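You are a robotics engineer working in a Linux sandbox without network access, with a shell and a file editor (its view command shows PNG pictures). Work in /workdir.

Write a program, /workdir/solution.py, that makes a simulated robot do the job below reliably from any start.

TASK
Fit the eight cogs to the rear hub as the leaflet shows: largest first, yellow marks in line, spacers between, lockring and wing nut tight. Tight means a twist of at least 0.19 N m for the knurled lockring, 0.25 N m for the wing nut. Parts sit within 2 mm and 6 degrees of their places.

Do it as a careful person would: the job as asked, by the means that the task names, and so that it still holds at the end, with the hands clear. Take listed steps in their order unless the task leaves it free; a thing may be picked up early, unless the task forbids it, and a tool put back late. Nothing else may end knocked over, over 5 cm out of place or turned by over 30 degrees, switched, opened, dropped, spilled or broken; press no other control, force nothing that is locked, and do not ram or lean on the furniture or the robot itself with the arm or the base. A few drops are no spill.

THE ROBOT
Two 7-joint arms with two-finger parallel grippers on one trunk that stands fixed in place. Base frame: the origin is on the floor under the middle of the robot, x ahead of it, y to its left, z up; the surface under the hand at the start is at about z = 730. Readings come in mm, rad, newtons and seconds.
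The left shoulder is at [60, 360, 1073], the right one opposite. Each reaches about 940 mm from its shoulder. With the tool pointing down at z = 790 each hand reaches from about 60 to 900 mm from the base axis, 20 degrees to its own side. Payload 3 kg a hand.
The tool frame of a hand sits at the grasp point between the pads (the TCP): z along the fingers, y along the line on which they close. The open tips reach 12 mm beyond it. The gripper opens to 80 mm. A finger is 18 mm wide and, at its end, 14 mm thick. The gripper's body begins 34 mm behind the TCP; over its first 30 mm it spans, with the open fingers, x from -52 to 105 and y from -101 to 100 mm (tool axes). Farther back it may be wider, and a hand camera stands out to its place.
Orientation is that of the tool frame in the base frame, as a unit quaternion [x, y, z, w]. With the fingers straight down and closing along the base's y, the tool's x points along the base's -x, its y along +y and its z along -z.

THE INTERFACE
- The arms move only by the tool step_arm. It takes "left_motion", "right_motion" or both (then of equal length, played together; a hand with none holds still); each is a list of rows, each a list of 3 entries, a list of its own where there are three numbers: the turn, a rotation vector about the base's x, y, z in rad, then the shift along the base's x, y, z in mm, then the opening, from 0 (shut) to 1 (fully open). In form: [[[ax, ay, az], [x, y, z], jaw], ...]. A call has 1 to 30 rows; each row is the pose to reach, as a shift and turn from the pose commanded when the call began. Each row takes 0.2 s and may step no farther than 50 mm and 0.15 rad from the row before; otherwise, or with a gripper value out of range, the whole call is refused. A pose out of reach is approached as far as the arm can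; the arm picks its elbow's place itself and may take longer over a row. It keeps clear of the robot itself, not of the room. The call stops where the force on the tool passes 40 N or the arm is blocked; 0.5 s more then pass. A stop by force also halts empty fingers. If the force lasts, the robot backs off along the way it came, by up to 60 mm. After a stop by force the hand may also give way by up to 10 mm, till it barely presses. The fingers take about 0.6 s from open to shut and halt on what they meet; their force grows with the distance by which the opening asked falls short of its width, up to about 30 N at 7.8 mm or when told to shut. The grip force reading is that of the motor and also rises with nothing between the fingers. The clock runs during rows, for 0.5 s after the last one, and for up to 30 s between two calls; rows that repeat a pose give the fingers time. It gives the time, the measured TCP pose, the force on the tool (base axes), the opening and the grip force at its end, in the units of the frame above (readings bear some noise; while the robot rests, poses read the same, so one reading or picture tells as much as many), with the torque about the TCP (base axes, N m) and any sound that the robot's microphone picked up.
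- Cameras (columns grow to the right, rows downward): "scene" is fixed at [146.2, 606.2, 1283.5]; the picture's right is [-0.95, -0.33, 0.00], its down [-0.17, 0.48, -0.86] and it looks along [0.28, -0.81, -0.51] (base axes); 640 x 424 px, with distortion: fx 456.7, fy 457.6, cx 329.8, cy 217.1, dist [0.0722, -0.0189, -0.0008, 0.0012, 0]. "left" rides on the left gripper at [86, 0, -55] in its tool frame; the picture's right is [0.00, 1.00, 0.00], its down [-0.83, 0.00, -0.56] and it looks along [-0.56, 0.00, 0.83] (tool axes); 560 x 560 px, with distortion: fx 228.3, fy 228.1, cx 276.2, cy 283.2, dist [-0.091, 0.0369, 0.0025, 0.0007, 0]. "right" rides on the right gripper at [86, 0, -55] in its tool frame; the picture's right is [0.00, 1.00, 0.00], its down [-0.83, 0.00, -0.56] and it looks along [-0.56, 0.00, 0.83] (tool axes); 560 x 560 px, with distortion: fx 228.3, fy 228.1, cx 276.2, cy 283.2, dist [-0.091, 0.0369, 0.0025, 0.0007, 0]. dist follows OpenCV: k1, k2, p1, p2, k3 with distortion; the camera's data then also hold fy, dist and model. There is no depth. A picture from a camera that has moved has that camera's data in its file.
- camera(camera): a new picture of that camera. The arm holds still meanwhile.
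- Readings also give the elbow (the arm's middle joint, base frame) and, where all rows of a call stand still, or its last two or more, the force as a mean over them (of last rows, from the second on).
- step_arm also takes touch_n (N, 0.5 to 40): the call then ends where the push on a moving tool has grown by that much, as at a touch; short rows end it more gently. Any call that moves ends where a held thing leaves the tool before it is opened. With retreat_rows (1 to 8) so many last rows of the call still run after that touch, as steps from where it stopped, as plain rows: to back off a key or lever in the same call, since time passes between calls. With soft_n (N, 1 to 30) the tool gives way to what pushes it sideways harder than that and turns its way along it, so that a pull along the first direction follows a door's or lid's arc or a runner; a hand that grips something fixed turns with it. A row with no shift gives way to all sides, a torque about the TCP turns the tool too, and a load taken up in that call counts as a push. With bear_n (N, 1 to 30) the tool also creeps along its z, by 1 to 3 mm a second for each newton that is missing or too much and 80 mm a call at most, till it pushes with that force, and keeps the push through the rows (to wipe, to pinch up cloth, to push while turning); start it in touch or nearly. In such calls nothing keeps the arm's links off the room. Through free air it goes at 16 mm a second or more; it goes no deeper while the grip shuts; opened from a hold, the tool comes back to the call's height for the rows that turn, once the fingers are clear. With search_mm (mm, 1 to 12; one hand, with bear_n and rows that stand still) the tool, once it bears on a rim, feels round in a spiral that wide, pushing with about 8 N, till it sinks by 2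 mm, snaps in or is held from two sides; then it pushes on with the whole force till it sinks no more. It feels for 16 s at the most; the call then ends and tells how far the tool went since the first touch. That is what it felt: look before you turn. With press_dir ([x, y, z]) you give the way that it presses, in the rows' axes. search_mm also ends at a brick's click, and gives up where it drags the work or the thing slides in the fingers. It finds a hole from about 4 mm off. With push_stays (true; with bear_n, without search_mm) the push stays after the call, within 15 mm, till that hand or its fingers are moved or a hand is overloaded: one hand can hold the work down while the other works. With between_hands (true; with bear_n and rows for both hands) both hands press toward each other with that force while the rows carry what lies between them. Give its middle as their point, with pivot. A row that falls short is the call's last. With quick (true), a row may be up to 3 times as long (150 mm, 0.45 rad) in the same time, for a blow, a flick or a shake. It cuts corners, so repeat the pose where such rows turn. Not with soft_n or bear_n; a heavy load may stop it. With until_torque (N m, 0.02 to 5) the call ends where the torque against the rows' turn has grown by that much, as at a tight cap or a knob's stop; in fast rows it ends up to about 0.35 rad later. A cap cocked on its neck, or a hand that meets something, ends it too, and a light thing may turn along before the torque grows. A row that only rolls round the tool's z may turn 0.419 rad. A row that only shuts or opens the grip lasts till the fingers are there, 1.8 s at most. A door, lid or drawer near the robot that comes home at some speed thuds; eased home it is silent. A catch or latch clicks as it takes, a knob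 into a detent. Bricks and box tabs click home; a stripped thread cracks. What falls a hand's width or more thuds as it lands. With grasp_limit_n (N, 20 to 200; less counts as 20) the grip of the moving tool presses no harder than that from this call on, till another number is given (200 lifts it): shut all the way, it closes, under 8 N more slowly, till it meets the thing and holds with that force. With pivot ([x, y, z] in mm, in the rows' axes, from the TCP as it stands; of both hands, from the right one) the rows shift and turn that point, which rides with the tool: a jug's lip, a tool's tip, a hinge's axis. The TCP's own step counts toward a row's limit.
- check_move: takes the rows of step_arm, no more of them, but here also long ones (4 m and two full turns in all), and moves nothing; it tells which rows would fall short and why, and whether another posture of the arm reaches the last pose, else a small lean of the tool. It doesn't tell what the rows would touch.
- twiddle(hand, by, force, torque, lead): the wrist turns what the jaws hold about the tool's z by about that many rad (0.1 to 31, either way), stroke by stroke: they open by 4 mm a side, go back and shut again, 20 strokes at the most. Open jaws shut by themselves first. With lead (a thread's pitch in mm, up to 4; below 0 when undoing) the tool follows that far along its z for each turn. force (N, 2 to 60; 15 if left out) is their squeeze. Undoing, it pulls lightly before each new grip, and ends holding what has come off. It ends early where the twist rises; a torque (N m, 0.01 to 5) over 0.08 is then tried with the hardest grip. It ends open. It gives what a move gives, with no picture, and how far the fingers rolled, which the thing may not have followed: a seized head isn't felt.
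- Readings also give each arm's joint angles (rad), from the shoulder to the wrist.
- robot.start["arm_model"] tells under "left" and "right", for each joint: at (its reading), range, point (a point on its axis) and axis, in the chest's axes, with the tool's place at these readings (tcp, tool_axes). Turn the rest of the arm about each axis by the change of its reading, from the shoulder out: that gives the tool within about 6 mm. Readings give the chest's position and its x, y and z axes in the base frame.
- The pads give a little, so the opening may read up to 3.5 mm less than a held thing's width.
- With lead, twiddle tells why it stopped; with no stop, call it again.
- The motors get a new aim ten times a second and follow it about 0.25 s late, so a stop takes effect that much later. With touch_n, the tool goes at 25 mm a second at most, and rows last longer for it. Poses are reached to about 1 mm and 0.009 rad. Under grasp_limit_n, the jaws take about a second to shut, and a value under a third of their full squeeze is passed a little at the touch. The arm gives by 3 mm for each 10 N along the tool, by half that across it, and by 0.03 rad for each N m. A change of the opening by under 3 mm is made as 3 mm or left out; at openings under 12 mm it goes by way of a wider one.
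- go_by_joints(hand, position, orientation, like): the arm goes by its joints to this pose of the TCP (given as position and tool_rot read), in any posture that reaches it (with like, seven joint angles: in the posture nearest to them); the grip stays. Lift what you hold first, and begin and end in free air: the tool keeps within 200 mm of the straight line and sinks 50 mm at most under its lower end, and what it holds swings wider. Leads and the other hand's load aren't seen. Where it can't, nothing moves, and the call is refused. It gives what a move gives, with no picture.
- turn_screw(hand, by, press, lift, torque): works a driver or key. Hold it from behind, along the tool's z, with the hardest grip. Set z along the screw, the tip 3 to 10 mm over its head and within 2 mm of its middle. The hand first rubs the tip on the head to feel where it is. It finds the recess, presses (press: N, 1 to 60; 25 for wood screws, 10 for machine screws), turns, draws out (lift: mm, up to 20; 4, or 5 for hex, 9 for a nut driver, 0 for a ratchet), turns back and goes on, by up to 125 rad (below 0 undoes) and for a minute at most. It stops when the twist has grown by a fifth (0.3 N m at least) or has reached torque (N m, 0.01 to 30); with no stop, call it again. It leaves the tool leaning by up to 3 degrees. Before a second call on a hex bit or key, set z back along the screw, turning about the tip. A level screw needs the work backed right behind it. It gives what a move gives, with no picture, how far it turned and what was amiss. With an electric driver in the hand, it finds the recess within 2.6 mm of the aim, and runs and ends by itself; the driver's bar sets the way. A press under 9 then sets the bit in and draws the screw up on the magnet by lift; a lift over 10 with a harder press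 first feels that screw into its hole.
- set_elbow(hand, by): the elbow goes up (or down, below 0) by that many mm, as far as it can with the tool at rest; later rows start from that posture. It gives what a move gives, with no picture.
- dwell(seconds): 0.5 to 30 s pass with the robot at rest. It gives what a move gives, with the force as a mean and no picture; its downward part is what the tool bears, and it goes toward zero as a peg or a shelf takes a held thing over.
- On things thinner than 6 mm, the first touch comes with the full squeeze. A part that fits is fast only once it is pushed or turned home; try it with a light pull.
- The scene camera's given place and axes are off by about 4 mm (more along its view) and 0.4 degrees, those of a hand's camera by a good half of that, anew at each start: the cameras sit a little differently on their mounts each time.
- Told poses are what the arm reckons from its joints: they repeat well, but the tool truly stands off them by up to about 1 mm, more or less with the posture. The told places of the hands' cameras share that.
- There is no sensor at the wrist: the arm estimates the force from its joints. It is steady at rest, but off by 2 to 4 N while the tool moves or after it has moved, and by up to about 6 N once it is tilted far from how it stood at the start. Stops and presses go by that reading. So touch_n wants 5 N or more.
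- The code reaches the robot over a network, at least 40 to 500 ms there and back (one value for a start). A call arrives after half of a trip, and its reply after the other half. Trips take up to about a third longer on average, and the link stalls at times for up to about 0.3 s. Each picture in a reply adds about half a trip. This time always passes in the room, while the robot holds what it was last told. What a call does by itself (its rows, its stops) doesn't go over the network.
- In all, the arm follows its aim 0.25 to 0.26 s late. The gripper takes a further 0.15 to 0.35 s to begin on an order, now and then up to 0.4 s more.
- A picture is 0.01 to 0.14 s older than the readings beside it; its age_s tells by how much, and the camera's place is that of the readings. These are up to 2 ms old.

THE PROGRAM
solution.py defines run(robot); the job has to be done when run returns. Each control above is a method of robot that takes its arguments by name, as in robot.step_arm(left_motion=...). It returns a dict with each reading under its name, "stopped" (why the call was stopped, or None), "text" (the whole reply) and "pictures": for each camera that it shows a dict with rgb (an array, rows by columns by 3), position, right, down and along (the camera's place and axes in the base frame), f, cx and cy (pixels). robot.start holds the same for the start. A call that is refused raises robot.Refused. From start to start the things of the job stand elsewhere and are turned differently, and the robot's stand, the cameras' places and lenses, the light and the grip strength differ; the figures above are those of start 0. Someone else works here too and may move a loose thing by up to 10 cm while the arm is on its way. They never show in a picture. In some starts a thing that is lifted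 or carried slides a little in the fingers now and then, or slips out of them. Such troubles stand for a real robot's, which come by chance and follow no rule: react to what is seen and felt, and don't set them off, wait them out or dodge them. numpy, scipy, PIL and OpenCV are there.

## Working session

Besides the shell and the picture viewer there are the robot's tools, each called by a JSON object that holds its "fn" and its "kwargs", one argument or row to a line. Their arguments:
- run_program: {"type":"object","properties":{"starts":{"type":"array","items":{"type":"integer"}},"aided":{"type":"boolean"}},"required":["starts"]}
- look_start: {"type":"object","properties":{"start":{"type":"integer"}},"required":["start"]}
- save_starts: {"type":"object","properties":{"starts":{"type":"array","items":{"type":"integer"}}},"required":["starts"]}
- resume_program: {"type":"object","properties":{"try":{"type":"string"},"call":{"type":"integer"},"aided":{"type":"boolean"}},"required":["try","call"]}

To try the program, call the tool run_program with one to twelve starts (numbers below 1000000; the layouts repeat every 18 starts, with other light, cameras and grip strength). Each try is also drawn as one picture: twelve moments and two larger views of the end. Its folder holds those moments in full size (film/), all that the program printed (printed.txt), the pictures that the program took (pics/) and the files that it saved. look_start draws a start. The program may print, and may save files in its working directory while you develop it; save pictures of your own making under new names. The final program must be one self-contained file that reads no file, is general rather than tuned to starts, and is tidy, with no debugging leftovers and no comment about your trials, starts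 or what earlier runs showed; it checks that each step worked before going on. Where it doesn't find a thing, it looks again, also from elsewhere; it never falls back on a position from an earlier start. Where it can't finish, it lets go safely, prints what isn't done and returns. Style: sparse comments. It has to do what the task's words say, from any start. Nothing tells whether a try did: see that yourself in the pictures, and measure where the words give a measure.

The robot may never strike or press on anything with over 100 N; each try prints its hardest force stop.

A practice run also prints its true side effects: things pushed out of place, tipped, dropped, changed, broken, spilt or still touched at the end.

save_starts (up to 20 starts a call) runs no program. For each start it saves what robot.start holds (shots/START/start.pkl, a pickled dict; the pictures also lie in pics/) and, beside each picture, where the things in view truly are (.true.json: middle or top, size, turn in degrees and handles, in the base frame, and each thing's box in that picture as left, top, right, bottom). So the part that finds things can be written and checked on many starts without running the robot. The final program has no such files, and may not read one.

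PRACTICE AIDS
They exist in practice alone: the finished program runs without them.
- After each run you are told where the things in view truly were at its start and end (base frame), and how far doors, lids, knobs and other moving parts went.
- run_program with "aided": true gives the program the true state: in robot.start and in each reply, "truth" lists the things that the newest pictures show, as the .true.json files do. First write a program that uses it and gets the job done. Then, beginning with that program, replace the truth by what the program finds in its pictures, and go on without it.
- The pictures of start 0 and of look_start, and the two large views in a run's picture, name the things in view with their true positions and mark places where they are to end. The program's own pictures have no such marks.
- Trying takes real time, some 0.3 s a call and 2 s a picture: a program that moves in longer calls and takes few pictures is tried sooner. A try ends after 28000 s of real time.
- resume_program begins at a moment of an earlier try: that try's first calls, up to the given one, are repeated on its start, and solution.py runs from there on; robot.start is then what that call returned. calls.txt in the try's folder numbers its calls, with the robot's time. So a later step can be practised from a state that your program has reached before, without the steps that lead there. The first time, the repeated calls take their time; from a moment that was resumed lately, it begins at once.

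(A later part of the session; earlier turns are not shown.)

```bash
cd /workdir; cat src/f_job.py
```

```text
# ---------------------------------------------------------------- the job

SIDEWAYS = aim(90, -90, 90)  # the right hand, level, with one finger above the other


class Job:
    def __init__(self, robot):
        self.robot = robot
        self.left, self.right = self.arms = Arm(robot, 'left'), Arm(robot, 'right')
        self.busy = self.right
        self.hub = self.mat = self.leaflet = None
        self.places, self.clarity = {}, {}
        self.supports, self.mounted, self.duds = [], [], []
        self.turns, self.put_on = 0.0, False  # of the part taken last
        self.lost_at, self.bar = self.right.tool.p, CLEAR

    def other(self, arm):
        return self.right if arm is self.left else self.left

    # ---- looking

    def go(self, arm, goal, pace=45.0):
        """Travel, with the other hand out of the way."""
        self.busy, other = arm, self.other(arm)
        aside = goal.p[1] + 290 * other.sign
        if (aside - other.tool.p[1]) * other.sign > 10:
            other.travel(Pose([self.hub.p[0], aside, CRUISE + 30], other.tool.R))
        arm.travel(goal, pace)

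    def look(self, arm):
        view = arm.look()
        view.solids = hub_solids(self.hub, self.mounted)
        return view

    def look_down(self, x, y, z):
        arm = self.left if y > self.hub.p[1] else self.right
        self.go(arm, arm.drawn_in(Pose([x, y, z], aim(0, 34))))
        return self.look(arm)

    def survey(self):
        for x, y in ((570, 210), (480, 150), (640, 260)):
            views = []
            for arm in self.arms:
                arm.reach(Pose([x, y * arm.sign - 40, TABLE + 310], aim(0, 34)), rest=2)
                picture = arm.picture()
                arm.eye.calibrate([picture, self.robot.start['pictures'][arm.side]], arm.width)
                views.append(arm.eye.view(picture, arm.tool, arm.width))
            self.hub = Pose(hub_spot(views, WORKSPACE))
            for arm, view in zip(self.arms, views):
                arm.eye.mat[:] = mat_tint([view], self.hub.p)
            self.mat = mat_area(views)
            if self.find_stripe():
                break
        else:
            raise Setback('the hub was not found')
        closer = [self.look_down(self.hub.p[0] + 50, self.hub.p[1] + y, CRUISE - 20) for y in (-100, -280, 100, 300)]
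        self.leaflet = leaflet_foot(views + closer, self.mat)
        self.take_stock(closer, WORKSPACE, ORDER)
        self.search([part for part in ORDER if part not in self.places])
        spacers = [self.places.pop(part) for part in SPACERS if part in self.places]
        self.places.update(zip(SPACERS, sorted(spacers, key=lambda pose: apart(pose.p, self.hub.p))))
        self.clarity.update({part: 1.0 for part in SPACERS})
        self.supports = [solid for part, pose in self.places.items() if abs(pose.p[2] - part.stand) < 1
                         for solid in part.support(pose)]

    def find_stripe(self):
        for arm, yaw in ((self.right, 0), (self.right, 120), (self.left, -120)):
            self.go(arm, Pose(raised(self.hub.p, CRUISE), aim(yaw)))
            view = self.look(arm)
            if not self.spot_hub([view], 12):
                return False
            share, stripe = max(bearing(view, YELLOW, self.hub, (17,), z)[::-1] for z in (-10, -17, -24))
            if share > 0.025:
                turns = [Pose(self.hub.p, turn(Z, stripe + off)) for off in span(8, 2)]
                self.hub = hunt([view], BLOCK, turns, np.zeros((1, 3)))
                return self.spot_hub([view])
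        return False

    def spot_hub(self, views, reach=3, newest=()):
        """Bring the hub's pose up to date from the first view, and refine it with all."""
        steps, mounted = span(reach, 1 + reach // 50), [*self.mounted, *newest]
        whole, edges = hub_edges(mounted, coarse=True), hub_edges(mounted)
        hub = hunt(views[:1], whole, [self.hub], lattice(steps, steps, [0]))
        for view in views:
            view.solids = hub_solids(hub, mounted)
        block = fit(views[:1], BLOCK, hub, (2, 2, 0, 0, 0, 2))
        if agreement(views[0], BLOCK, block) > 0.4:
            hub = Pose(hub.p, block.R)
        hub = fit(views, edges, Pose(raised(hub.p, FREEHUB_TOP), hub.R), (2, 2, 0.5 * (len(views) > 1), 0, 0, 0))
        if max(agreement(view, outline, hub) for view in views for outline in (whole, edges)) < 0.33:
            return False
        self.hub = hub
        return True

    def could_rest(self, part, pose):
        """Whether there is something under a part at that height."""
        if part.splined and (askew(pose) or pose.p[2] > part.stand + 4):
            return True
        x, y, _ = abs(self.hub.inverse().place(pose.p))
        on_mat = all(low < at < high for at, (low, high) in zip(pose.p, self.mat))
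        floor = BLOCK_TOP if x < 45 and y < 60 else MAT if on_mat else TABLE
        heights = [floor + part.depth(pose)] + [part.stand] * (floor == MAT)
        return min(abs(pose.p[2] - z) for z in heights) < 1

    def take_stock(self, views, area, parts, fallen=False):
        """Note where these parts lie."""
        area = overlap(area, self.mat, 28)
        claims = [(min(self.clarity[part], 0.6), part, pose) for part, pose in self.places.items() if part not in parts]
        seen = {}
        for part in parts:
            kind = SPACERS[0] if part in SPACERS else part
            if kind not in seen:
                seen[kind] = sightings(views, kind, area, fallen)
            shunned = [(self.hub.p, 30)] + [(p, 10) for dud, p in self.duds if dud is part]
            shunned += [(pose.p, 14) for _, other, pose in claims if other in SPACERS and other not in parts]
            claims += [(quality, part, pose) for quality, pose in seen[kind]
                       if quality > self.bar and self.could_rest(part, pose)
                       and all(apart(pose.p, p) > reach for p, reach in shunned)]
        settled = allot(claims)
        self.clarity = {part: quality for part, (quality, _) in settled.items()}
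        self.places = {part: pose for part, (_, pose) in settled.items()}

    def search(self, parts):
        """Look over the whole mat from lower down, beginning where a thing was lost, till these parts are found."""
        (near, far), (first, last) = self.mat
        stations = lattice((near + 110, far - 50), np.linspace(first + 80, last - 80, 4))
        likeliest = np.clip(self.lost_at[:2] + [40, 0], stations[0], stations[-1])
        for x, middle in sorted([likeliest, *stations], key=lambda station: apart(station, likeliest)):
            parts = [part for part in parts if part not in self.places]
            if not parts:
                return
            views = []
            for y in (middle - 40, middle + 40):
                low = apart((x, y), self.hub.p) > 150 or abs(y - self.hub.p[1]) > 130
                views.append(self.look_down(x, y, TABLE + 140 if low else CRUISE - 20))
            self.take_stock(views, around((x - 40, middle), 150), parts, fallen=True)

    # ---- taking a part

    def solids(self, part):
        hub = [(centre, radius, top) for centre, radius, _, top in hub_solids(self.hub, self.mounted)]
        block = [(p, 24, BLOCK_TOP) for p in self.hub.place(lattice((-25, 0, 25), (-40, -13, 13, 40), [0]))]
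        others = [solid for other, pose in self.places.items() if other is not part for solid in other.bulk(pose)]
        return hub + block + others + self.supports

    def choose(self, part, pose, tried):
        solids = self.solids(part)

        def awkwardness(grip):
            place = over_hub(grip.arm, part, grip.held, self.hub, part.entry)
            if part.width > OPEN:
                return abs(wrap(lean_and_yaw(place.R)[1] + 90)) / 5
            across = (pose.p[1] - self.hub.p[1]) * grip.arm.sign < 0
            rank = part.holds.index(grip.choice[1]) if grip.choice[1] in part.holds else 0
            return (strain(grip.arm, grip.tool) + strain(grip.arm, place) + 3 * across + rank + grip.bend / 3
                    + 0.5 * (grip.choice[2] < 0) + 4 * sum(map(grip.likeness, tried)))

        arms = [self.left] if part.width > OPEN else self.arms
        best, least = None, np.inf
        for cost, grip in sorted(((awkwardness(grip), grip) for arm in arms for grip in grips(arm, part, pose)),
                                 key=lambda item: item[0]):
            if cost < least:
                cost += grip.crowding(solids, self.leaflet)
                best, least = (grip, cost) if cost < least else (best, least)
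        return best if best.gaps(solids, self.leaflet).min() > -2 else None

    def approach(self, part, tried):
        """Hover over a part and see it from close; the grip for it."""
        for _ in range(6):
            if part not in self.places:
                self.search([part])
            if part not in self.places:
                self.duds = []
                raise Missing('it was not found')
            expected = self.places[part]
            grip = self.choose(part, expected, tried)
            if grip is None:
                self.duds.append((part, self.places.pop(part).p))
                continue
            arm = grip.arm
            arm.jaw = grip.jaw
            tried.append(grip)
            self.go(arm, Pose(raised(grip.tool.p + grip.slide, expected.p[2] + 52), grip.tool.R))
            view = self.look(arm)
            quality, pose = pin_down(view, part, expected, 4)
            if quality > self.bar:
                self.places[part] = pose
                yaw = min(part.grip_yaws(pose), key=lambda a: abs(wrap(a - expected.yaw - grip.choice[0])))
                final = Grip(arm, part, pose, yaw, *grip.choice[1:])
                if angle_between(final.tool.R, grip.tool.R) < 12:
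                    return final
            else:
                self.lost_at = expected.p
                self.take_stock([view], around(expected.p, 120), [part], fallen=True)
                if part not in self.places:
                    self.duds.append((part, expected.p))
            tried.pop()
        raise Setback('it was not where it seemed to be')

    def take(self, part, grip):
        arm, forked = grip.arm, part.width > OPEN
        short = arm.touch(grip.tool.moved(grip.slide))
        if grip.slide.any() and short < 2.5:
            arm.settle(grip.tool.moved(grip.slide))
            short = arm.touch(grip.tool, 3)
        if short > 2.5:
            raise Setback('the fingers met something beside it')
        if forked:
            arm.grip(75)
        else:
            arm.shut()
            if abs(arm.width - grip.width + 0.7) > 1.8:
                arm.grip(grip.jaw)
                raise Setback('the fingers did not close on it')
        held = Pose(grip.held.p * [1, 0, 1] + forked * 2.4 * Z, grip.held.R)
        del self.places[part]
        self.turns, self.put_on = 0.0, False
        arm.reach(arm.tool.moved((85 if arm.tool.p[2] > FLANGE_TOP else 16) * Z), pace=2 if forked else 5)
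        return held

    def tip_up(self, part, grip):
        """Take a toppled wing nut by its wing tips and set it down in a clear place, a step nearer to upright."""
        arm, pose, solids = grip.arm, self.places[part], self.solids(part)
        backward = grip.tool.R[:, 0] @ pose.R[:, 2] < 0  # the hand can only lean away from its camera
        hold = (0, 8.0) if backward else (35, 11.5) if lean(pose.R) > 110 else (52, 16.8)

        def drawbacks(rest):
            room = min(apart(rest.tool.p, centre) - radius for centre, radius, _ in solids)
            return (strain(arm, rest.tool) + rest.bend + rest.crowding(solids, self.leaflet) + max(70 - room, 0) / 2
                    + apart(rest.tool.p, pose.p) / 100 + 100 * (apart(rest.tool.p, self.hub.p) < 150))

        spots = lattice(*(np.arange(low + 50, high - 50, 25) for low, high in self.mat), [part.stand])
        rest = min((Grip(arm, part, Pose(p), 180 * backward, hold) for p in spots), key=drawbacks)
        self.take(part, grip)
        self.go(arm, rest.tool.moved(20 * Z), 15)
        arm.touch(rest.tool)
        arm.grip(grip.jaw)
        arm.rise(CRUISE - 15)
        self.lost_at = rest.tool.p

    # ---- putting it on

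    def in_hand(self, view, part, guess, tool):
        """The pose of a held part, which may have slid or swung between the pads; None if it doesn't show."""
        spin, swing = 3 * bool(part.teeth), 24 * part.splined
        steady = fit([view], part.outline, guess, (2, 2, 0.05, 0, 0, spin))
        swings = [Pose(guess.p, turn(tool.R[:, 1], angle) @ guess.R) for angle in span(swing, 4)]
        slid = hunt([view], part.outline, swings, lattice(span(6, 1.5), [0], span(6, 1.5)) @ tool.R.T)
        slid = fit([view], part.outline, slid, (2, 2, 2, swing / 8, swing / 8, spin))
        doubt = 0.12 if part.radius > 15 else 0.3  # the distance of a small thing is hard to tell
        if part.quality(view, slid) - doubt > max(part.quality(view, steady), 0.12):
            return part.face_on(view, slid) if part.teeth else slid
        return steady if part.quality(view, steady) > 0.25 else None

    def line_up(self, arm, part, held):
        """Bring a held part right over the axle; its pose in the hand."""
        views = []
        for back in (70, 0):
            goal = over_hub(arm, part, held, self.hub, AXLE_TOP + 18 + part.height / 2)
            goal = goal.moved(back * behind(goal.R))
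            if back:
                self.go(arm, goal, 15 if part.width > OPEN else 45)
            else:
                arm.reach(goal, 15, rest=2)
            view = self.look(arm)
            view.solids = []
            pose = self.in_hand(view, part, arm.tool @ held, arm.tool)
            if pose is None and not abs(arm.width - part.width) < 3:
                raise Setback('it is no longer in the hand')
            pose = pose or arm.tool @ held
            held = arm.tool.inverse() @ pose
            hide(view, part, pose)
            views.append(view)
            if not any(self.spot_hub(views, reach) for reach in (3, 20, 110)):
                raise Setback('the hub was not seen')
        return held

    def thread_on(self, arm, part, held, line_up):
        """Feel a held part onto the hub and lower it as far as the hand can go."""
        for twist in (0, 1.5, -1.5, 3, -3):
            held = line_up(arm, part, held)
            hub = Pose(self.hub.p, turn(Z, twist) @ self.hub.R)
            start = over_hub(arm, part, held, hub, part.entry + 2.5 + hub.p[2] - FREEHUB_TOP)
            if arm.touch(start) < 4:
                arm.settle(start)
                arm.feel()
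                if self.deep_enough(arm, part, held):
                    return held
            arm.reach(Pose(raised(arm.tool.p, start.p[2] + 12), arm.tool.R), pace=5)
        raise Setback('it would not go on')

    def deep_enough(self, arm, part, held):
        middle = (arm.tool @ held).p
        deepest = part.seat + 7.5 if part.stroke else part.entry - (2.6 if part.splined else 10)
        return middle[2] - self.hub.p[2] + FREEHUB_TOP < deepest and apart(middle, self.hub.p) < 8

    def hand_over(self, part, held):
        """The widest cog rides in the left hand's fork till the right hand has pinched its rim."""
        giver, taker = self.arms
        held = self.line_up(giver, part, held)
        if giver.touch(over_hub(giver, part, held, self.hub, FREEHUB_TOP + 16)) > 2.5:
            raise Setback('it caught on the axle')
        pinch = Pose((giver.tool @ held).p - 35 * Y + 0.5 * Z, SIDEWAYS)
        taker.jaw = 24
        taker.reach(Pose(raised(self.hub.p - 220 * Y, CRUISE), SIDEWAYS))
        taker.reach(pinch.moved(-55 * Y), rest=1)
        if taker.touch(pinch) < 3:
            taker.grip(0)
            if 0.6 < taker.width < 4:
                return taker.tool.inverse() @ giver.tool @ held
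        self.unpinch()
        raise Setback('the other hand missed it')

    def lower_pinched(self, part, held):
        giver, taker = self.arms
        giver.grip(OPEN)
        giver.reach(giver.tool.moved(-1.5 * Z))
        giver.reach(giver.tool.moved(40 * Y), pace=5)
        giver.reach(giver.tool.moved(60 * Y + 65 * Z))
        giver.reach(Pose(raised(self.hub.p + 80 * Y, CRUISE - 10), aim(90, 34)))
        giver.reach(Pose(raised(self.hub.p + 50 * Y, AXLE_TOP + 20), aim(90, 34)), rest=2)
        try:
            self.thread_on(taker, part, held, self.watch_pinched)
            taker.reach(Pose(raised(taker.tool.p, FREEHUB_TOP - 6), SIDEWAYS), pace=3)
        finally:
            self.unpinch()

    def unpinch(self):
        arm = self.right
        arm.grip(30)
        arm.reach(arm.tool.moved(-32 * Y), pace=5)
        arm.reach(arm.tool.moved(-40 * Y + 50 * Z))
        arm.reach(Pose(raised(self.hub.p - 220 * Y, CRUISE + 40), SIDEWAYS))
        arm.reach(Pose(arm.tool.p, aim(0)))

    def watch_pinched(self, arm, part, held):
        view = self.look(self.left)
        view.solids = []
        view.blank(arm.tool.place(finger_points(0, 4)))
        pose = self.in_hand(view, part, arm.tool @ held, arm.tool)
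        if pose is None:
            raise Setback('it is no longer in the hand')
        hide(view, part, pose)
        self.spot_hub([view])
        return arm.tool.inverse() @ pose

    def screw_down(self, arm, part, held):
        """Turn a threaded part home stroke by stroke, going down with its 1 mm pitch."""
        if lean(arm.tool.R @ DOWN) > 2:
            over = Pose((arm.tool @ held).p + part.holds[0][1] * Z, aim(lean_and_yaw(arm.tool.R)[1]))
            arm.grip(part.clear + 10)
            arm.reach(over, pace=5, rest=2)
            arm.settle(over)
        top, begun = arm.tool.p[2], self.turns
        while self.turns < begun + 10:
            if arm.roll_left() < 1:
                if lean(arm.tool.R @ DOWN) > 0.9:
                    arm.play([(-lean_and_yaw(arm.tool.R)[0], np.zeros(3))])
                height = max(top - (self.turns - begun), part.lowest)
                arm.roll(-part.stroke, part.clear, sink=arm.tool.p[2] - height)
            by = np.clip(2 * np.pi * (5 - self.turns), part.late_stroke, part.stroke)
            free, twist = self.stroke(arm, part, min(by, arm.roll_left()), **part.running)
            if (self.turns > 6.6 or twist > 0.2 or not free) and self.nip_up(arm, part):
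                self.put_on = True
                return
        raise Setback('it does not get tight')

    def stroke(self, arm, part, by, **options):
        """Grip, turn and let go; whether the turn ran to its end, and the twist that was held then."""
        start, left = arm.tool.p, arm.roll_left()
        try:
            free = arm.roll(by, 0, **options)
        finally:
            self.turns += max(left - arm.roll_left(), 0.2) / (2 * np.pi)
        if abs(arm.width - part.width) > 3 or np.linalg.norm(arm.tool.p - start) > 6:
            raise Setback('the fingers lost their hold on it')
        return free, arm.let_go(part.clear)

    def nip_up(self, arm, part):
        """Short turns with no stop, since a stop springs back and loosens; whether the part is tight."""
        twists = []
        while len(twists) < 3 or len(twists) < 7 and max(twists[-2:]) > 0.12:
            if arm.roll_left() < 0.2:
                arm.roll(-part.stroke, part.clear)
            twists.append(self.stroke(arm, part, 0.2, rate=0.05)[1])
            if len(twists) > 1 and min(twists[-1], np.mean(twists[-2:])) > part.twist:
                print(f'{part.name}: tight at {np.mean(twists[-2:]):.2f} N m')
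                return True
        return False

    def put_back(self, part, grip):
        arm = grip.arm
        arm.rise(CRUISE - 15, pace=15)
        self.go(arm, grip.tool.moved(25 * Z), 15)
        arm.touch(grip.tool)
        arm.grip(grip.jaw)
        arm.touch(arm.tool.moved(grip.slide), 3)
        self.places[part] = grip.tool @ grip.held

    def mount(self, part, tried):
        for _ in range(6):
            grip = self.approach(part, tried)
            if not (part is NUT and toppled(self.places[part])):
                break
            self.tip_up(part, grip)
            tried.clear()
        else:
            raise Setback('it would not stand up')
        arm, held, forked = grip.arm, self.take(part, grip), part.width > OPEN
        try:
            held = self.hand_over(part, held) if forked else self.thread_on(arm, part, held, self.line_up)
        except Setback:
            if forked or arm.width > part.width - 4:
                self.put_back(part, grip)
            raise
        if forked:
            self.lower_pinched(part, held)
        elif part.stroke:
            self.screw_down(arm, part, held)
        else:
            arm.move(arm.tool.moved(Z))
            arm.grip(arm.width + 10)
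        self.put_on = True
        arm.rise(CRUISE - 15)

    # ---- checking

    def look_at_hub(self, arm, part):
        arm.jaw = OPEN
        beside = raised(self.hub.p + 125 * arm.sign * Y, max(part.seat, FREEHUB_TOP) + 25)
        self.go(arm, Pose(beside, aim(90 * arm.sign, 34)))
        view = self.look(arm)
        if not (part.stroke and self.spot_hub([view], 12, [part])):
            any(self.spot_hub([view], reach) for reach in (3, 20))
        view.solids = hub_solids(self.hub, self.mounted)
        return view

    def see_on_hub(self, arm, part):
        """Look at the hub from the side; the part's pose on it, or None."""
        view = self.look_at_hub(arm, part)
        play = 2 * part.splined
        seat = Pose(raised(self.hub.p, part.seat), self.hub.R)
        tilts = [Pose(seat.p, sloping(side, 9) @ seat.R) for side in range(0, 360, 45) if play]
        heights = np.arange(-2, max(part.entry - part.seat, 6) + 2, 0.5)
        pose = hunt([view], part.outline, [seat] + tilts, lattice(span(1.5, 1.5), [0], heights))
        pose = fit([view], part.outline, pose, (1, 0.3, 2, play, play, 0))
        return part.face_on(view, pose) if part.quality(view, pose) > part.plain else None

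    def lies_on_top(self, part):
        """Whether a cog or spacer is caught on top of the freehub. If so, it can be taken from there."""
        if not part.splined:
            return False
        views = [self.look_at_hub(arm, part) for arm in (self.busy, self.other(self.busy))]
        quality, pose = hanging(views, part, self.hub)
        if quality < self.bar or pose.p[2] < part.entry - 2 and apart(pose.p, self.hub.p) < 3:
            return False
        self.places[part], self.clarity[part] = pose if askew(pose) else Pose(pose.p, turn(Z, pose.yaw)), quality
        return True

    def tap_down(self, part, pose):
        """Press on the high side of a wide cog that hangs askew on the splines."""
        high = -level(pose.R[:, 2])
        arm = self.left if high[1] > 0 else self.right
        spot, R = self.hub.p + 36 * high, aim(np.clip(heading(high) * arm.sign, 30, 120) * arm.sign, 34)
        arm.jaw = 0
        self.go(arm, Pose(raised(spot, pose.p[2] + 32), R))
        arm.touch(Pose(raised(spot, part.seat + 19), R))
        arm.rise(CRUISE - 15)

    def screw_further(self, part, pose):
        arm = self.busy
        tool = Pose(raised(pose.p, max(pose.p[2] + part.holds[0][1], part.lowest)), aim(wrap(pose.yaw, 180)))
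        arm.jaw = part.clear
        self.go(arm, Pose(raised(tool.p, CRUISE), tool.R))
        arm.touch(tool)
        self.screw_down(arm, part, tool.inverse() @ pose)
        arm.rise(CRUISE - 15)

    def is_on(self, part):
        """Whether a part shows on the hub, from either side. One that sits too high is helped down."""
        for help_left in (2, 1, 0):
            poses = []
            for arm in (self.busy, self.other(self.busy)):
                poses += filter(None, [self.see_on_hub(arm, part)])
                if poses and poses[-1].p[2] < part.seat + 3.5 and (self.put_on or not part.stroke):
                    return True
                if poses and lean(poses[-1].R) > 5:
                    break
            if not poses:
                return False
            pose = min(poses, key=lambda pose: pose.p[2])
            if part.stroke and not self.turns:
                self.places[part], self.clarity[part] = pose, CLEAR
                return False
            if help_left and part.stroke:
                self.screw_further(part, pose)
            elif help_left and part.radius > 39:
                self.tap_down(part, pose)
            elif not part.stroke and pose.p[2] < part.entry - 2:
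                return True  # what merely hangs on the splines goes down under the next part
        self.put_on = False
        raise Setback('it sits too high')

    def fit_part(self, part):
        tried, at_hub, self.put_on, self.bar = [], False, False, CLEAR
        for _ in range(6):
            try:
                if at_hub and not self.lies_on_top(part) and self.is_on(part):
                    return
                self.mount(part, tried)
                at_hub = True
                if self.is_on(part):
                    return
            except (Setback, self.robot.Refused) as why:
                missing = isinstance(why, Missing)
                if missing and self.put_on:
                    return print(f'{part.name}: put on, but not seen clearly')
                print(f'{part.name}: {why}')
                if missing:
                    self.bar = max(self.bar - 0.06, 0.3)
                elif part in self.places and self.places[part].p[2] > FLANGE_TOP:
                    del self.places[part]
                self.lost_at = self.busy.tool.p
                at_hub = missing or part not in self.places and apart(self.lost_at, self.hub.p) < 140
                self.free_hands()
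        raise Setback(f'the {part.name} kept failing')

    def free_hands(self):
        for arm in self.arms:
            arm.grip(OPEN if arm.width > 65 else arm.width + 12)
            arm.move(Pose(raised(arm.tool.p, max(arm.tool.p[2], CRUISE)), arm.tool.R), pace=15)

    def stand_clear(self):
        self.free_hands()
        for arm in self.arms:
            arm.jaw = OPEN
            arm.move(Pose([480, 300 * arm.sign - 60, CRUISE + 80], aim(0)))


def hide(view, part, pose):
    faces = [-part.height / 2, part.height / 2]
    reach = 28 if part is NUT else part.radius + 1
    hole = pose.place(circle(part.bore - 1.5).points) if part.height < 5 else None
    view.blank(pose.place(np.vstack([circle(reach, z).points for z in faces])), hole)


def run(robot):
    job = Job(robot)
    try:
        job.survey()
        for part in ORDER:
            job.fit_part(part)
            job.mounted.append(part)
        print('All parts are fitted.')
    except (Setback, robot.Refused) as why:
        print(f'Not fitted ({why}):', ', '.join(part.name for part in ORDER if part not in job.mounted))
    job.stand_clear()
```

```bash
cd /workdir; cat src/a_head.py src/c_parts.py
```

```text
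"""Fit eight cogs, their spacers, the lockring, sleeve, washer and wing nut to a rear hub."""
from functools import cached_property, lru_cache
from itertools import product

import cv2
import numpy as np
from scipy.optimize import linear_sum_assignment
from scipy.spatial.transform import Rotation

X, Y, Z = np.eye(3)
UPRIGHT = np.eye(3)
DOWN = np.diag([-1.0, 1.0, -1.0])


def turn(axis, degrees):
    return Rotation.from_rotvec(np.radians(degrees) * np.asarray(axis, float)).as_matrix()


def rotvec(R):
    return Rotation.from_matrix(R).as_rotvec()


def sloping(side, degrees):
    """Axes whose z leans toward a side."""
    return turn(turn(Z, side)[:, 1], degrees)


def angle_between(R, other):
    return np.degrees(np.linalg.norm(rotvec(R @ other.T)))


def aim(yaw, tilt=0.0, roll=0.0):
    """Tool axes: fingers down, with the wrist leaning by tilt toward yaw."""
    return turn(Z, yaw) @ turn(Y, tilt) @ DOWN @ turn(Z, roll)


def unit(v):
    return v / (np.linalg.norm(v, axis=-1, keepdims=True) + 1e-12)


def wrap(degrees, period=360.0):
    return (degrees + period / 2) % period - period / 2


def heading(v):
    return np.degrees(np.arctan2(v[1], v[0]))


def lean(R):
    return np.degrees(np.arccos(np.clip(R[2, 2], -1, 1)))


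def apart(a, b):
    return float(np.hypot(a[0] - b[0], a[1] - b[1]))


def raised(p, z):
    return np.array([p[0], p[1], z], float)


def lattice(*axes):
    return np.array(list(product(*axes)), float)


def span(half, step):
    return np.arange(-half, half + step / 2, step)


class Pose:
    def __init__(self, p, R=UPRIGHT):
        self.p, self.R = np.array(p, float), R

    def __matmul__(self, other):
        return Pose(self.p + self.R @ other.p, self.R @ other.R)

    def inverse(self):
        return Pose(-self.p @ self.R, self.R.T)

    def place(self, points):
        return self.p + np.asarray(points, float) @ self.R.T

    def moved(self, shift):
        return Pose(self.p + shift, self.R)

    @property
    def yaw(self):
        return heading(self.R[:, 0])


# ---------------------------------------------------------------- parts

TABLE = 730.0
MAT = TABLE + 9
BLOCK_TOP = TABLE + 23
FLANGE_TOP = TABLE + 98.5
FIRST_SEAT = TABLE + 105
FREEHUB_TOP = TABLE + 140.5
AXLE_TOP = TABLE + 176.5
OPEN = 80.0
CLEAR = 0.42  # the least quality of a sighting that counts
WORKSPACE = ((200, 800), (-620, 480))
TOOTH = ((0, 1.2, 1.5, 2.0, 2.5, 3.0, 3.5, 4.0, 4.5, 5.0, 5.5, 6.4),
         (1.45, 1.45, 0.8, -0.3, -1.4, -2.27, -2.9, -3.55, -3.9, -4.05, -4.17, -4.25))


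class Part:
    """A ring with its origin in the middle. stand and seat: its height on the tray and on the hub."""
    teeth = 0
    holds = ((0, 9.0),)  # lean of the hand, and height of the TCP over the middle
    sides = range(0, 360, 15)  # turns of the hand about it
    stroke = 0.0  # of threaded parts: rad to a stroke
    plain = 0.3  # the least quality with which it counts as seen on the hub

    def __init__(self, name, radius, bore, height, colour, stand, seat):
        self.name, self.radius, self.bore, self.height, self.colour = name, radius, bore, height, colour
        self.stand, self.seat = stand, seat
        self.width, self.splined = 2 * radius, bore > 15
        self.rims = (bore, radius)
        self.face = (bore + radius) / 2
        self.entry = (FREEHUB_TOP if bore > 8 else AXLE_TOP) + height / 2
        self.outline = circle(radius, height / 2, height) + circle(bore, height / 2, height, hole=True)
        if height > 5:
            self.outline += shaft(radius, 2 - height / 2, height / 2 - 1)

    def edges(self, view, pose):
        return self.on_side if toppled(pose) else self.outline

    def spins(self, pose):
        """The turns about the upright that a search has to tell apart."""
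        return np.arange(0, 360, 10) if toppled(pose) else [0]

    def face_on(self, view, pose):
        """The pose, turned about its axis to what the picture shows."""
        return pose

    def looks_right(self, view, pose):
        return view.share(self.colour, pose.place(circle(self.face, self.height / 2).points))

    def lit_inside(self, view, pose):
        """1 if the middle is as light as the face, as with a peg in it; 0 if it is a dark bore."""
        middle, face = (view.lightness(pose.place(circle(r, self.height / 2).points)) for r in (2.5, self.face))
        return np.clip((middle / face - 0.62) / 0.22, 0, 1)

    def quality(self, view, pose):
        edges = self.edges(view, pose)
        shape = (agreement(view, edges, pose) + match(view, edges, pose, np.zeros((1, 3)))[0]) / 2
        return shape * min(1.0, 0.2 + self.looks_right(view, pose))

    def guesses(self, views, area, z, fallen):
        spots = ring_spots(views, area, z + self.height / 2, self.rims, self.colour, self.face)
        return [Pose(raised(xy, z)) for xy in spots]

    def grip_yaws(self, pose):
        return heading(pose.R[:, 2]) + np.array([0, 180]) if toppled(pose) else pose.yaw + np.array(self.sides)

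    def handle(self, pose):
        """Where the fingers take it, and how wide it is there."""
        return pose.p, self.width

    def depth(self, pose):
        """How far under its middle it rests."""
        return self.radius if toppled(pose) else self.height / 2

    def support(self, pose):
        """What it lies on in the tray, as upright cylinders (middle, radius, top)."""
        return []

    def bulk(self, pose):
        return [(pose.p, self.radius, pose.p[2] + self.height / 2)]


def bearing(view, colour, pose, radii, z, order=1):
    """Turn about the pose's axis toward a patch of colour, and the share of a circle that the patch takes."""
    angles = np.radians(np.arange(0, 360, 3))
    points = pose.place(np.vstack([arc(r, angles, z).points for r in radii]))
    phase = np.tile(np.exp(1j * order * angles), len(radii))
    mean = np.mean(phase * view.shows(colour, points) * view.sees(points))
    return np.degrees(np.angle(mean)) / order, abs(mean)


class Cog(Part):
    """x runs along the yellow mark."""

    def __init__(self, teeth, seat):
        radius, pitch = 6.35 / np.sin(np.pi / teeth), 2 * np.pi / teeth
        super().__init__(f'{teeth}-tooth cog', radius + 1.45, 16.5, 1.6, STEEL, TABLE + 32, seat)
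        self.teeth, self.width = teeth, 2 * self.radius * np.cos(np.radians(10))
        self.rims, self.face, self.sides = (16.5,), 19.0, range(0, 360, 10 if self.width > OPEN else 20)
        self.holds = ((0, -8.8),) if self.width > OPEN else ((34, 7.5),) if seat < FREEHUB_TOP - 7 else ((0, 8.3),)

        def rim(a):
            return radius + np.interp(abs(wrap(a - np.pi / 2, pitch)) * radius, *TOOTH)
        flank = np.array([0.5, 1.75, 2.2, 2.7, 3.3, 4.2, 5.2]) / radius
        flank = np.hstack([-flank[::-1], flank, pitch / 2])
        splines = np.arange(9)[:, None] * 40.0
        self.outline = (arc(rim, (np.pi / 2 + np.arange(teeth)[:, None] * pitch + flank).ravel(), 0.8, 1.6)
                        + arc(16, np.radians(splines + [-3, 3]).ravel(), 0.8, 1.6, hole=True)
                        + arc(17, np.radians(splines + [14, 20, 26]).ravel(), 0.8, 1.6, hole=True))
        self.outline.points[:, :2] *= 1.025  # bright steel looks a little larger than it is

    def spins(self, pose):
        return np.arange(-3, 4) * 360 / self.teeth / 7

    def yellowness(self, view, pose):
        """How yellow the face is toward each tooth's turn, against the rest of it."""
        angles = np.arange(self.teeth) * 2 * np.pi / self.teeth
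        points = pose.place(np.vstack([arc(r, angles, 0.8).points for r in np.linspace(18, self.radius - 6.5, 4)]))
        green = view.tints(points)[:, 1].reshape(4, -1)
        return ((green - np.median(green)) * view.sees(points).reshape(4, -1)).mean(0)

    def face_on(self, view, pose):
        yellow = self.yellowness(view, pose)
        return Pose(pose.p, pose.R @ turn(Z, yellow.argmax() * 360 / self.teeth)) if yellow.max() > 0.15 else pose

    def support(self, pose):
        return [(pose.p, 20, pose.p[2] - 1), (pose.p, 15, pose.p[2] + 5)]


class Spacer(Part):
    """On the tray, x runs along the bar that it lies on."""

    def __init__(self, number, seat):
        super().__init__(f'spacer {number}', 21, 17.5, 3, RED, TABLE + 26.5, seat)
        self.holds = ((34, 7.5),) if seat < FREEHUB_TOP - 7 else ((0, 7.8),)

    def face_on(self, view, pose):
        return Pose(pose.p, pose.R @ turn(Z, bearing(view, WOOD, pose, (9, 12), -1.5, 2)[0]))

    def support(self, pose):
        return [(p, 7, pose.p[2] - 1.5) for p in pose.place(lattice((-17, -6, 6, 17), [0], [0]))]


class Lockring(Part):
    """Once it is tight, the pads slide on its knurl, and off it in a long stroke."""
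    holds = ((0, 9.5), (20, 10.0), (34, 10.0))
    stroke, late_stroke, clear, lowest, twist, running = 4.6, 1.45, 52, TABLE + 153.7, 0.2, {}


class Sleeve(Part):
    """It stands, or it lies with x up."""
    holds = ((20, 10.0), (34, 10.0), (50, 10.0), (0, 9.0))
    ends = np.radians(np.arange(-70, 71, 10))
    on_side = arc(9, ends, 9) + arc(9, ends, -9) + shaft(9, -8, 8) + shaft(9, -7, 7)

    def looks_right(self, view, pose):
        if toppled(pose):
            back = pose.place(np.vstack([arc(9, self.ends[3:-3], z).points for z in (-4, 0, 4)]))
            shading = np.linalg.norm(sample(view.grain, view.project(back)[None])[0], axis=1) * view.sees(back)
            return view.share(STEEL, back) * min(shading.mean() / 0.55, 1) ** 2 - 0.3
        on_tray = pose.p[2] < BLOCK_TOP + 12
        return super().looks_right(view, pose) - on_tray * self.lit_inside(view, pose)

    def guesses(self, views, area, z, fallen):
        spots = ring_spots(views, area, z, (9.5, 10.5), STEEL, 4.0) if fallen else []
        return super().guesses(views, area, z, fallen) + [Pose(raised(xy, z), turn(Y, -90)) for xy in spots]


class Washer(Part):
    holds = ((0, 4.0), (20, 5.0))
    plain = 0.56  # the top of the sleeve looks much like it

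    def looks_right(self, view, pose):
        steel = super().looks_right(view, pose)
        if abs(pose.p[2] - MAT) < 4:
            return steel - view.share(WOOD, pose.place(circle(2.5, 1).points))
        return steel * (self.lit_inside(view, pose) if abs(pose.p[2] - self.stand) < 4 else 1)

    def support(self, pose):
        return [(pose.p, 7, pose.p[2] + 5)]


class WingNut(Part):
    """x runs along the wings. Toppled, it lies on both wing tips, or on its boss, on which it can roll."""
    holds, sides = ((0, 8.5), (20, 11.0), (34, 11.0)), (0, 180)
    stroke, late_stroke, clear, lowest, twist = np.pi, np.pi, 68, TABLE + 177, 0.36
    running = {'rate': 0.15, 'until_torque': 0.42}
    wing = np.insert([(11, -5.3), (21.5, 0), (27.5, 6.5), (28, 11), (25, 15), (20, 15.3), (11, 7)], 1, 1.0, axis=1)
    on_side = join([line(a, b, 5) for corners in (wing, wing * [-1, 1, 1]) for a, b in zip(corners, corners[1:])]
                   + [arc(10, np.radians(np.arange(20, 161, 10)), z) for z in (-6, 6)])
    from_below = on_side + circle(10, -6) + circle(5, -6)

    def edges(self, view, pose):
        underside = unit(view.pose.p - pose.p) @ pose.R[:, 2] < -0.7
        return self.from_below if underside else super().edges(view, pose)

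    def face_on(self, view, pose):
        if toppled(pose):
            return fit([view], self.edges(view, pose), pose, (3, 3, 0, 8, 8, 8), (5, 4, 3, 3, 2, 1.5, 1.5))
        return Pose(pose.p, pose.R @ turn(Z, bearing(view, BRASS, pose, (15, 18, 21, 24), 9, 2)[0]))

    def looks_right(self, view, pose):
        if toppled(pose):
            wings = [(x, 0, z + 0.6 * abs(x)) for x in (-23, -19, -15, 15, 19, 23) for z in (-8, -6, -4)]
            end_on = self.edges(view, pose) is self.from_below
            return view.share(BRASS, pose.place(np.vstack([wings] + end_on * [circle(self.face, -6).points])))
        return super().looks_right(view, pose)

    def guesses(self, views, area, z, fallen):
        spots = patches(views, area, z + 4.6, BRASS) if fallen else []
        lying = [Pose(raised(xy, z + 4.6), turn(X, angle)) for xy in spots for angle in (90, 127)]
        return super().guesses(views, area, z, fallen) + lying

    def handle(self, pose):
        return (pose.place([0, 0, 12.5]), 55.0) if toppled(pose) else super().handle(pose)

    def bulk(self, pose):
        return [(p, 10, pose.p[2] + 16) for p in pose.place(lattice((-18, 0, 18), [0], [0]))]


def toppled(pose):
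    return lean(pose.R) > 60


def askew(pose):
    return 6 < lean(pose.R) <= 60


COGS = [Cog(teeth, FIRST_SEAT + 4.6 * k) for k, teeth in enumerate((21, 19, 17, 16, 15, 14, 13, 12))]
SPACERS = [Spacer(k + 1, FIRST_SEAT + 2.3 + 4.6 * k) for k in range(7)]
LOCKRING = Lockring('lockring', 20.3, 10.2, 14, STEEL, MAT + 7, TABLE + 142)
SLEEVE = Sleeve('sleeve', 9, 5.1, 18, STEEL, MAT + 9, TABLE + 151.5)
WASHER = Washer('washer', 11, 5.2, 2, STEEL, TABLE + 22, TABLE + 161.5)
NUT = WingNut('wing nut', 10, 5, 12, BRASS, MAT + 6, TABLE + 168.5)
ORDER = [part for pair in zip(COGS, SPACERS) for part in pair] + [COGS[-1], LOCKRING, SLEEVE, WASHER, NUT]

# the hub's frame: origin on top of the freehub, x toward its yellow stripe
BLOCK = join([line(raised(a, BLOCK_TOP - FREEHUB_TOP), raised(b, BLOCK_TOP - FREEHUB_TOP), 28) for a, b in
              (((-45, -56), (-45, 56)), ((45, -56), (45, 56)), ((-41, 60), (41, 60)), ((-41, -60), (41, -60)))])
SPINDLE = (circle(14.25, 0, 10, hole=True) + circle(16.6, 0, 30) + circle(8, 2.5, 10) + shaft(17, -30, -1)
           + circle(4.3, AXLE_TOP - FREEHUB_TOP) + circle(4.3, AXLE_TOP - FREEHUB_TOP) + shaft(5, 4, 34))
HUB = BLOCK + SPINDLE + circle(29, FLANGE_TOP - FREEHUB_TOP, 3)


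# ---------------------------------------------------------------- finding things

def around(p, reach):
    return (int(p[0] - reach), int(p[0] + reach)), (int(p[1] - reach), int(p[1] + reach))


def overlap(area, other, margin=0):
    return tuple((max(a, c - margin), min(b, d + margin)) for (a, b), (c, d) in zip(area, other))


def plan(view, area, z):
    """The picture redrawn from above at height z, one pixel to the millimetre, and where it is valid."""
    xs, ys = np.meshgrid(*(np.arange(*side, dtype=np.float32) for side in area), indexing='ij')
    uv = view.project(np.dstack([xs, ys, np.full_like(xs, z)]))
    return sample(view.tone, uv, cv2.INTER_CUBIC), cv2.erode(sample(view.free, uv), np.ones((5, 5)))


def ring_map(views, area, z, rims, colour=None, face=0.0):
    """How well circles at height z, with a colour at the radius face, fit round each point of an area."""
    steps = span(int(max(*rims, face)) + 3, 1.0)
    offset = steps + 1j * steps[:, None]

    def band(radii):
        weight = sum(np.exp(-0.5 * ((abs(offset) - r) / 0.7) ** 2) for r in radii)
        return (weight / weight.sum()).astype(np.float32)
    want = (band(rims) * np.exp(2j * np.angle(offset))).astype(np.complex64)
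    field = seen = coloured = 0
    for view in views:
        tone, valid = plan(view, area, z)
        field += edge_field(tone) * valid[..., None]
        seen += valid
        coloured += valid if colour is None else valid * has_colour(tint(tone) - view.mat, colour)
    count = np.maximum(cv2.filter2D(seen, -1, band(rims)) + 0.3, 1)
    edges = cv2.filter2D(field[..., 0], -1, want.real) + cv2.filter2D(field[..., 1], -1, want.imag)
    return edges / count * np.minimum(0.1 + cv2.filter2D(coloured, -1, band([face])) / count, 1)


def peaks(score, area, count, floor):
    tops = np.argwhere((score == cv2.dilate(score, np.ones((11, 11)))) & (score > floor))
    return tops[np.argsort(-score[tuple(tops.T)])][:count] + [area[0][0], area[1][0]]


def painted(views, area, z, colour):
    """For each point of an area at height z, in how many views it has that colour."""
    plans = [(view, *plan(view, area, z)) for view in views]
    return sum(valid * has_colour(tint(tone) - view.mat, colour) for view, tone, valid in plans)


def patches(views, area, z, colour):
    return peaks(cv2.GaussianBlur(painted(views, area, z, colour), (0, 0), 6), area, 3, 0.3)


def in_sight(view, p, radius):
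    return view.sees(p + circle(radius).points).mean()


def best_view(views, p, radius):
    return max(views, key=lambda view: in_sight(view, p, radius) ** 2 / np.linalg.norm(view.pose.p - p))


def pin_down(view, part, pose, reach=3.0):
    """How well a part shows near a guess at the right height, and its pose."""
    axis = Z if toppled(pose) else pose.R[:, 2]
    turns = [Pose(pose.p, turn(axis, spin) @ pose.R) for spin in part.spins(pose)]
    pose = hunt([view], part.edges(view, pose), turns, lattice(span(reach, 1), span(reach, 1), [0]))
    play = 2 * askew(pose)
    pose = fit([view], part.edges(view, pose), pose, (3, 3, play, play, play, 5 if len(turns) > 1 else 0))
    pose = part.face_on(view, pose)
    return part.quality(view, pose), pose


def tumbled(views, part, groups, shifts):
    """Quality and pose of a ring at any slope, from two views. Each group of guesses gets its own try."""
    found = []
    for guesses in groups:
        turns = [Pose(pose.p, pose.R @ turn(Z, spin)) for pose in guesses for spin in part.spins(pose)]
        pose = hunt(views, part.outline, turns, shifts)
        pose = fit(views, part.outline, pose, (2, 2, 3, 6, 6, 4 * bool(part.teeth)), (4, 3, 3, 2, 2, 1.5, 1.5))
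        weights = np.array([in_sight(view, pose.p, part.radius) * max(unit(view.pose.p - pose.p) @ pose.R[:, 2], 0.05)
                            for view in views])
        quality = weights @ [part.quality(view, pose) for view in views] / max(weights.sum(), 0.8)
        found.append((quality, part.face_on(views[weights.argmax()], pose)))
    return max(found, key=lambda sighting: sighting[0])


def leaning(views, part, p):
    """A ring that leans on something near p."""
    up = np.mean([view.pose.p for view in views], 0) - p
    slopes = ((12, 0), (22, -15), (22, 15), (32, -15), (32, 15))
    groups = [[Pose(p, sloping(side + off, angle)) for angle, off in slopes] for side in range(0, 360, 60)]
    shifts = lattice(span(1.5, 1.5), span(1.5, 1.5), span(13.5, 3)) @ [X, Y, up / up[2]]
    return tumbled(views, part, [[Pose(p)], *groups], shifts)


def hanging(views, part, hub):
    """A ring round the axle that lies on the freehub, or hangs over its edge."""
    def hung(side, angle):
        out = min(part.bore * np.cos(np.radians(angle)) - 5, 0.6 * angle) * turn(Z, side)[:, 0]
        return Pose(raised(hub.p + out, part.entry - angle / 9), sloping(side, angle) @ hub.R)
    groups = [[hung(side + off, angle) for angle in (0, 10, 20, 30, 39, 48) for off in (-15, 0, 15)]
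              for side in range(0, 360, 45)]
    return tumbled(views, part, groups, lattice(*[span(1.2, 1.2)] * 3))


@lru_cache(maxsize=8)
def ring_spots(views, area, z, rims, colour, face):
    return peaks(ring_map(views, area, z, rims, colour, face), area, 10, 0.12)


def sightings(views, part, area, fallen):
    """Quality and pose of whatever looks like the part, on its stand or fallen onto something."""
    heights = {part.stand} | {floor + part.height / 2 for floor in (MAT, TABLE, BLOCK_TOP) if fallen}
    guesses = [(best_view(views, pose.p, part.radius), pose)
               for z in heights for pose in part.guesses(tuple(views), area, z, fallen)]
    found = [pin_down(view, part, pose) for view, pose in guesses if in_sight(view, pose.p, part.radius) > 0.55]
    if fallen and part.splined and len(views) > 1:
        aslant = [leaning(views, part, pose.p) for pose in part.guesses(tuple(views), area, MAT + 14, fallen)[:7]]
        found += [(quality - 0.04, pose) for quality, pose in aslant if askew(pose) or pose.p[2] > part.stand + 4]
    return found


def allot(claims):
    """Settle claims of (quality, part, pose) so that each spot goes to one part."""
    spots, table = [], {}
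    for quality, part, pose in sorted(claims, key=lambda claim: -claim[0]):
        same = [k for k, (p, radius) in enumerate(spots) if apart(p, pose.p) < (12 if askew(pose) else radius)]
        if not same:
            spots.append((pose.p, 12 if askew(pose) else max(part.radius, 14)))
        table.setdefault((ORDER.index(part), same[0] if same else len(spots) - 1), (quality, pose))
    worth = np.zeros((len(ORDER), len(spots)))
    for cell, (quality, _) in table.items():
        worth[cell] = quality - CLEAR / 2
    return {ORDER[cell[0]]: table[cell] for cell in zip(*linear_sum_assignment(-worth)) if cell in table}


def hub_spot(views, area):
    score = sum(ring_map(views, area, z, rims) for z, rims in
                ((FLANGE_TOP, (29,)), (FREEHUB_TOP, (14.25, 16.75)), (AXLE_TOP, (4.3,)), (TABLE + 47, (29,))))
    return raised(peaks(score, area, 1, -np.inf)[0], FREEHUB_TOP)


def hub_edges(mounted, coarse=False):
    edges = HUB if coarse else SPINDLE
    return join([edges] + [part.outline.lifted(part.seat - FREEHUB_TOP) for part in mounted[-3:]
                           if coarse or part.seat > FREEHUB_TOP])


def hub_solids(hub, mounted):
    fixed = [(29, TABLE + 44, TABLE + 47), (11, TABLE + 47, FLANGE_TOP), (29, FLANGE_TOP - 3, FLANGE_TOP),
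             (16.5, FLANGE_TOP, FREEHUB_TOP), (4.9, FREEHUB_TOP, AXLE_TOP - 0.5)]
    fitted = [(part.radius - (3 if part.teeth else 0), part.seat - part.height / 2, part.seat + part.height / 2)
              for part in mounted]
    return [(hub.p, *solid) for solid in fixed + fitted]


def mat_area(views):
    blue = np.uint8(painted(views, WORKSPACE, MAT, BLUE) > 0.5)
    count, labels = cv2.connectedComponents(cv2.morphologyEx(blue, cv2.MORPH_OPEN, np.ones((9, 9))))
    if count < 2:
        return WORKSPACE
    inside = np.argwhere(labels == 1 + np.bincount(labels.ravel())[1:].argmax()) + [WORKSPACE[0][0], WORKSPACE[1][0]]
    return tuple(map(tuple, np.percentile(inside, (0.2, 99.8), axis=0).T.astype(int).tolist()))


def leaflet_foot(views, mat):
    """For places along y, the x at which the bare table behind the mat ends."""
    (_, edge), (first, last) = mat
    area = ((edge + 12, edge + 150), (first, last))
    covered = 0
    for view in views:
        tone, valid = plan(view, area, TABLE)
        covered += valid * np.where(has_colour(tint(tone) - view.mat, WOOD), -1, 1)
    covered = cv2.blur(np.float32(covered >= 0), (15, 9)) > 0.6
    covered[-1] = True
    foot = cv2.erode(np.float32(covered.argmax(0))[None], np.ones((1, 41)))[0]
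    return np.arange(first, last), edge + 10 + foot


def mat_tint(views, centre):
    points = np.vstack([raised(centre, MAT) + circle(radius).points for radius in (75, 90, 105)])
    return np.median(np.vstack([view.tints(points)[view.sees(points) > 0] for view in views]), 0)
```

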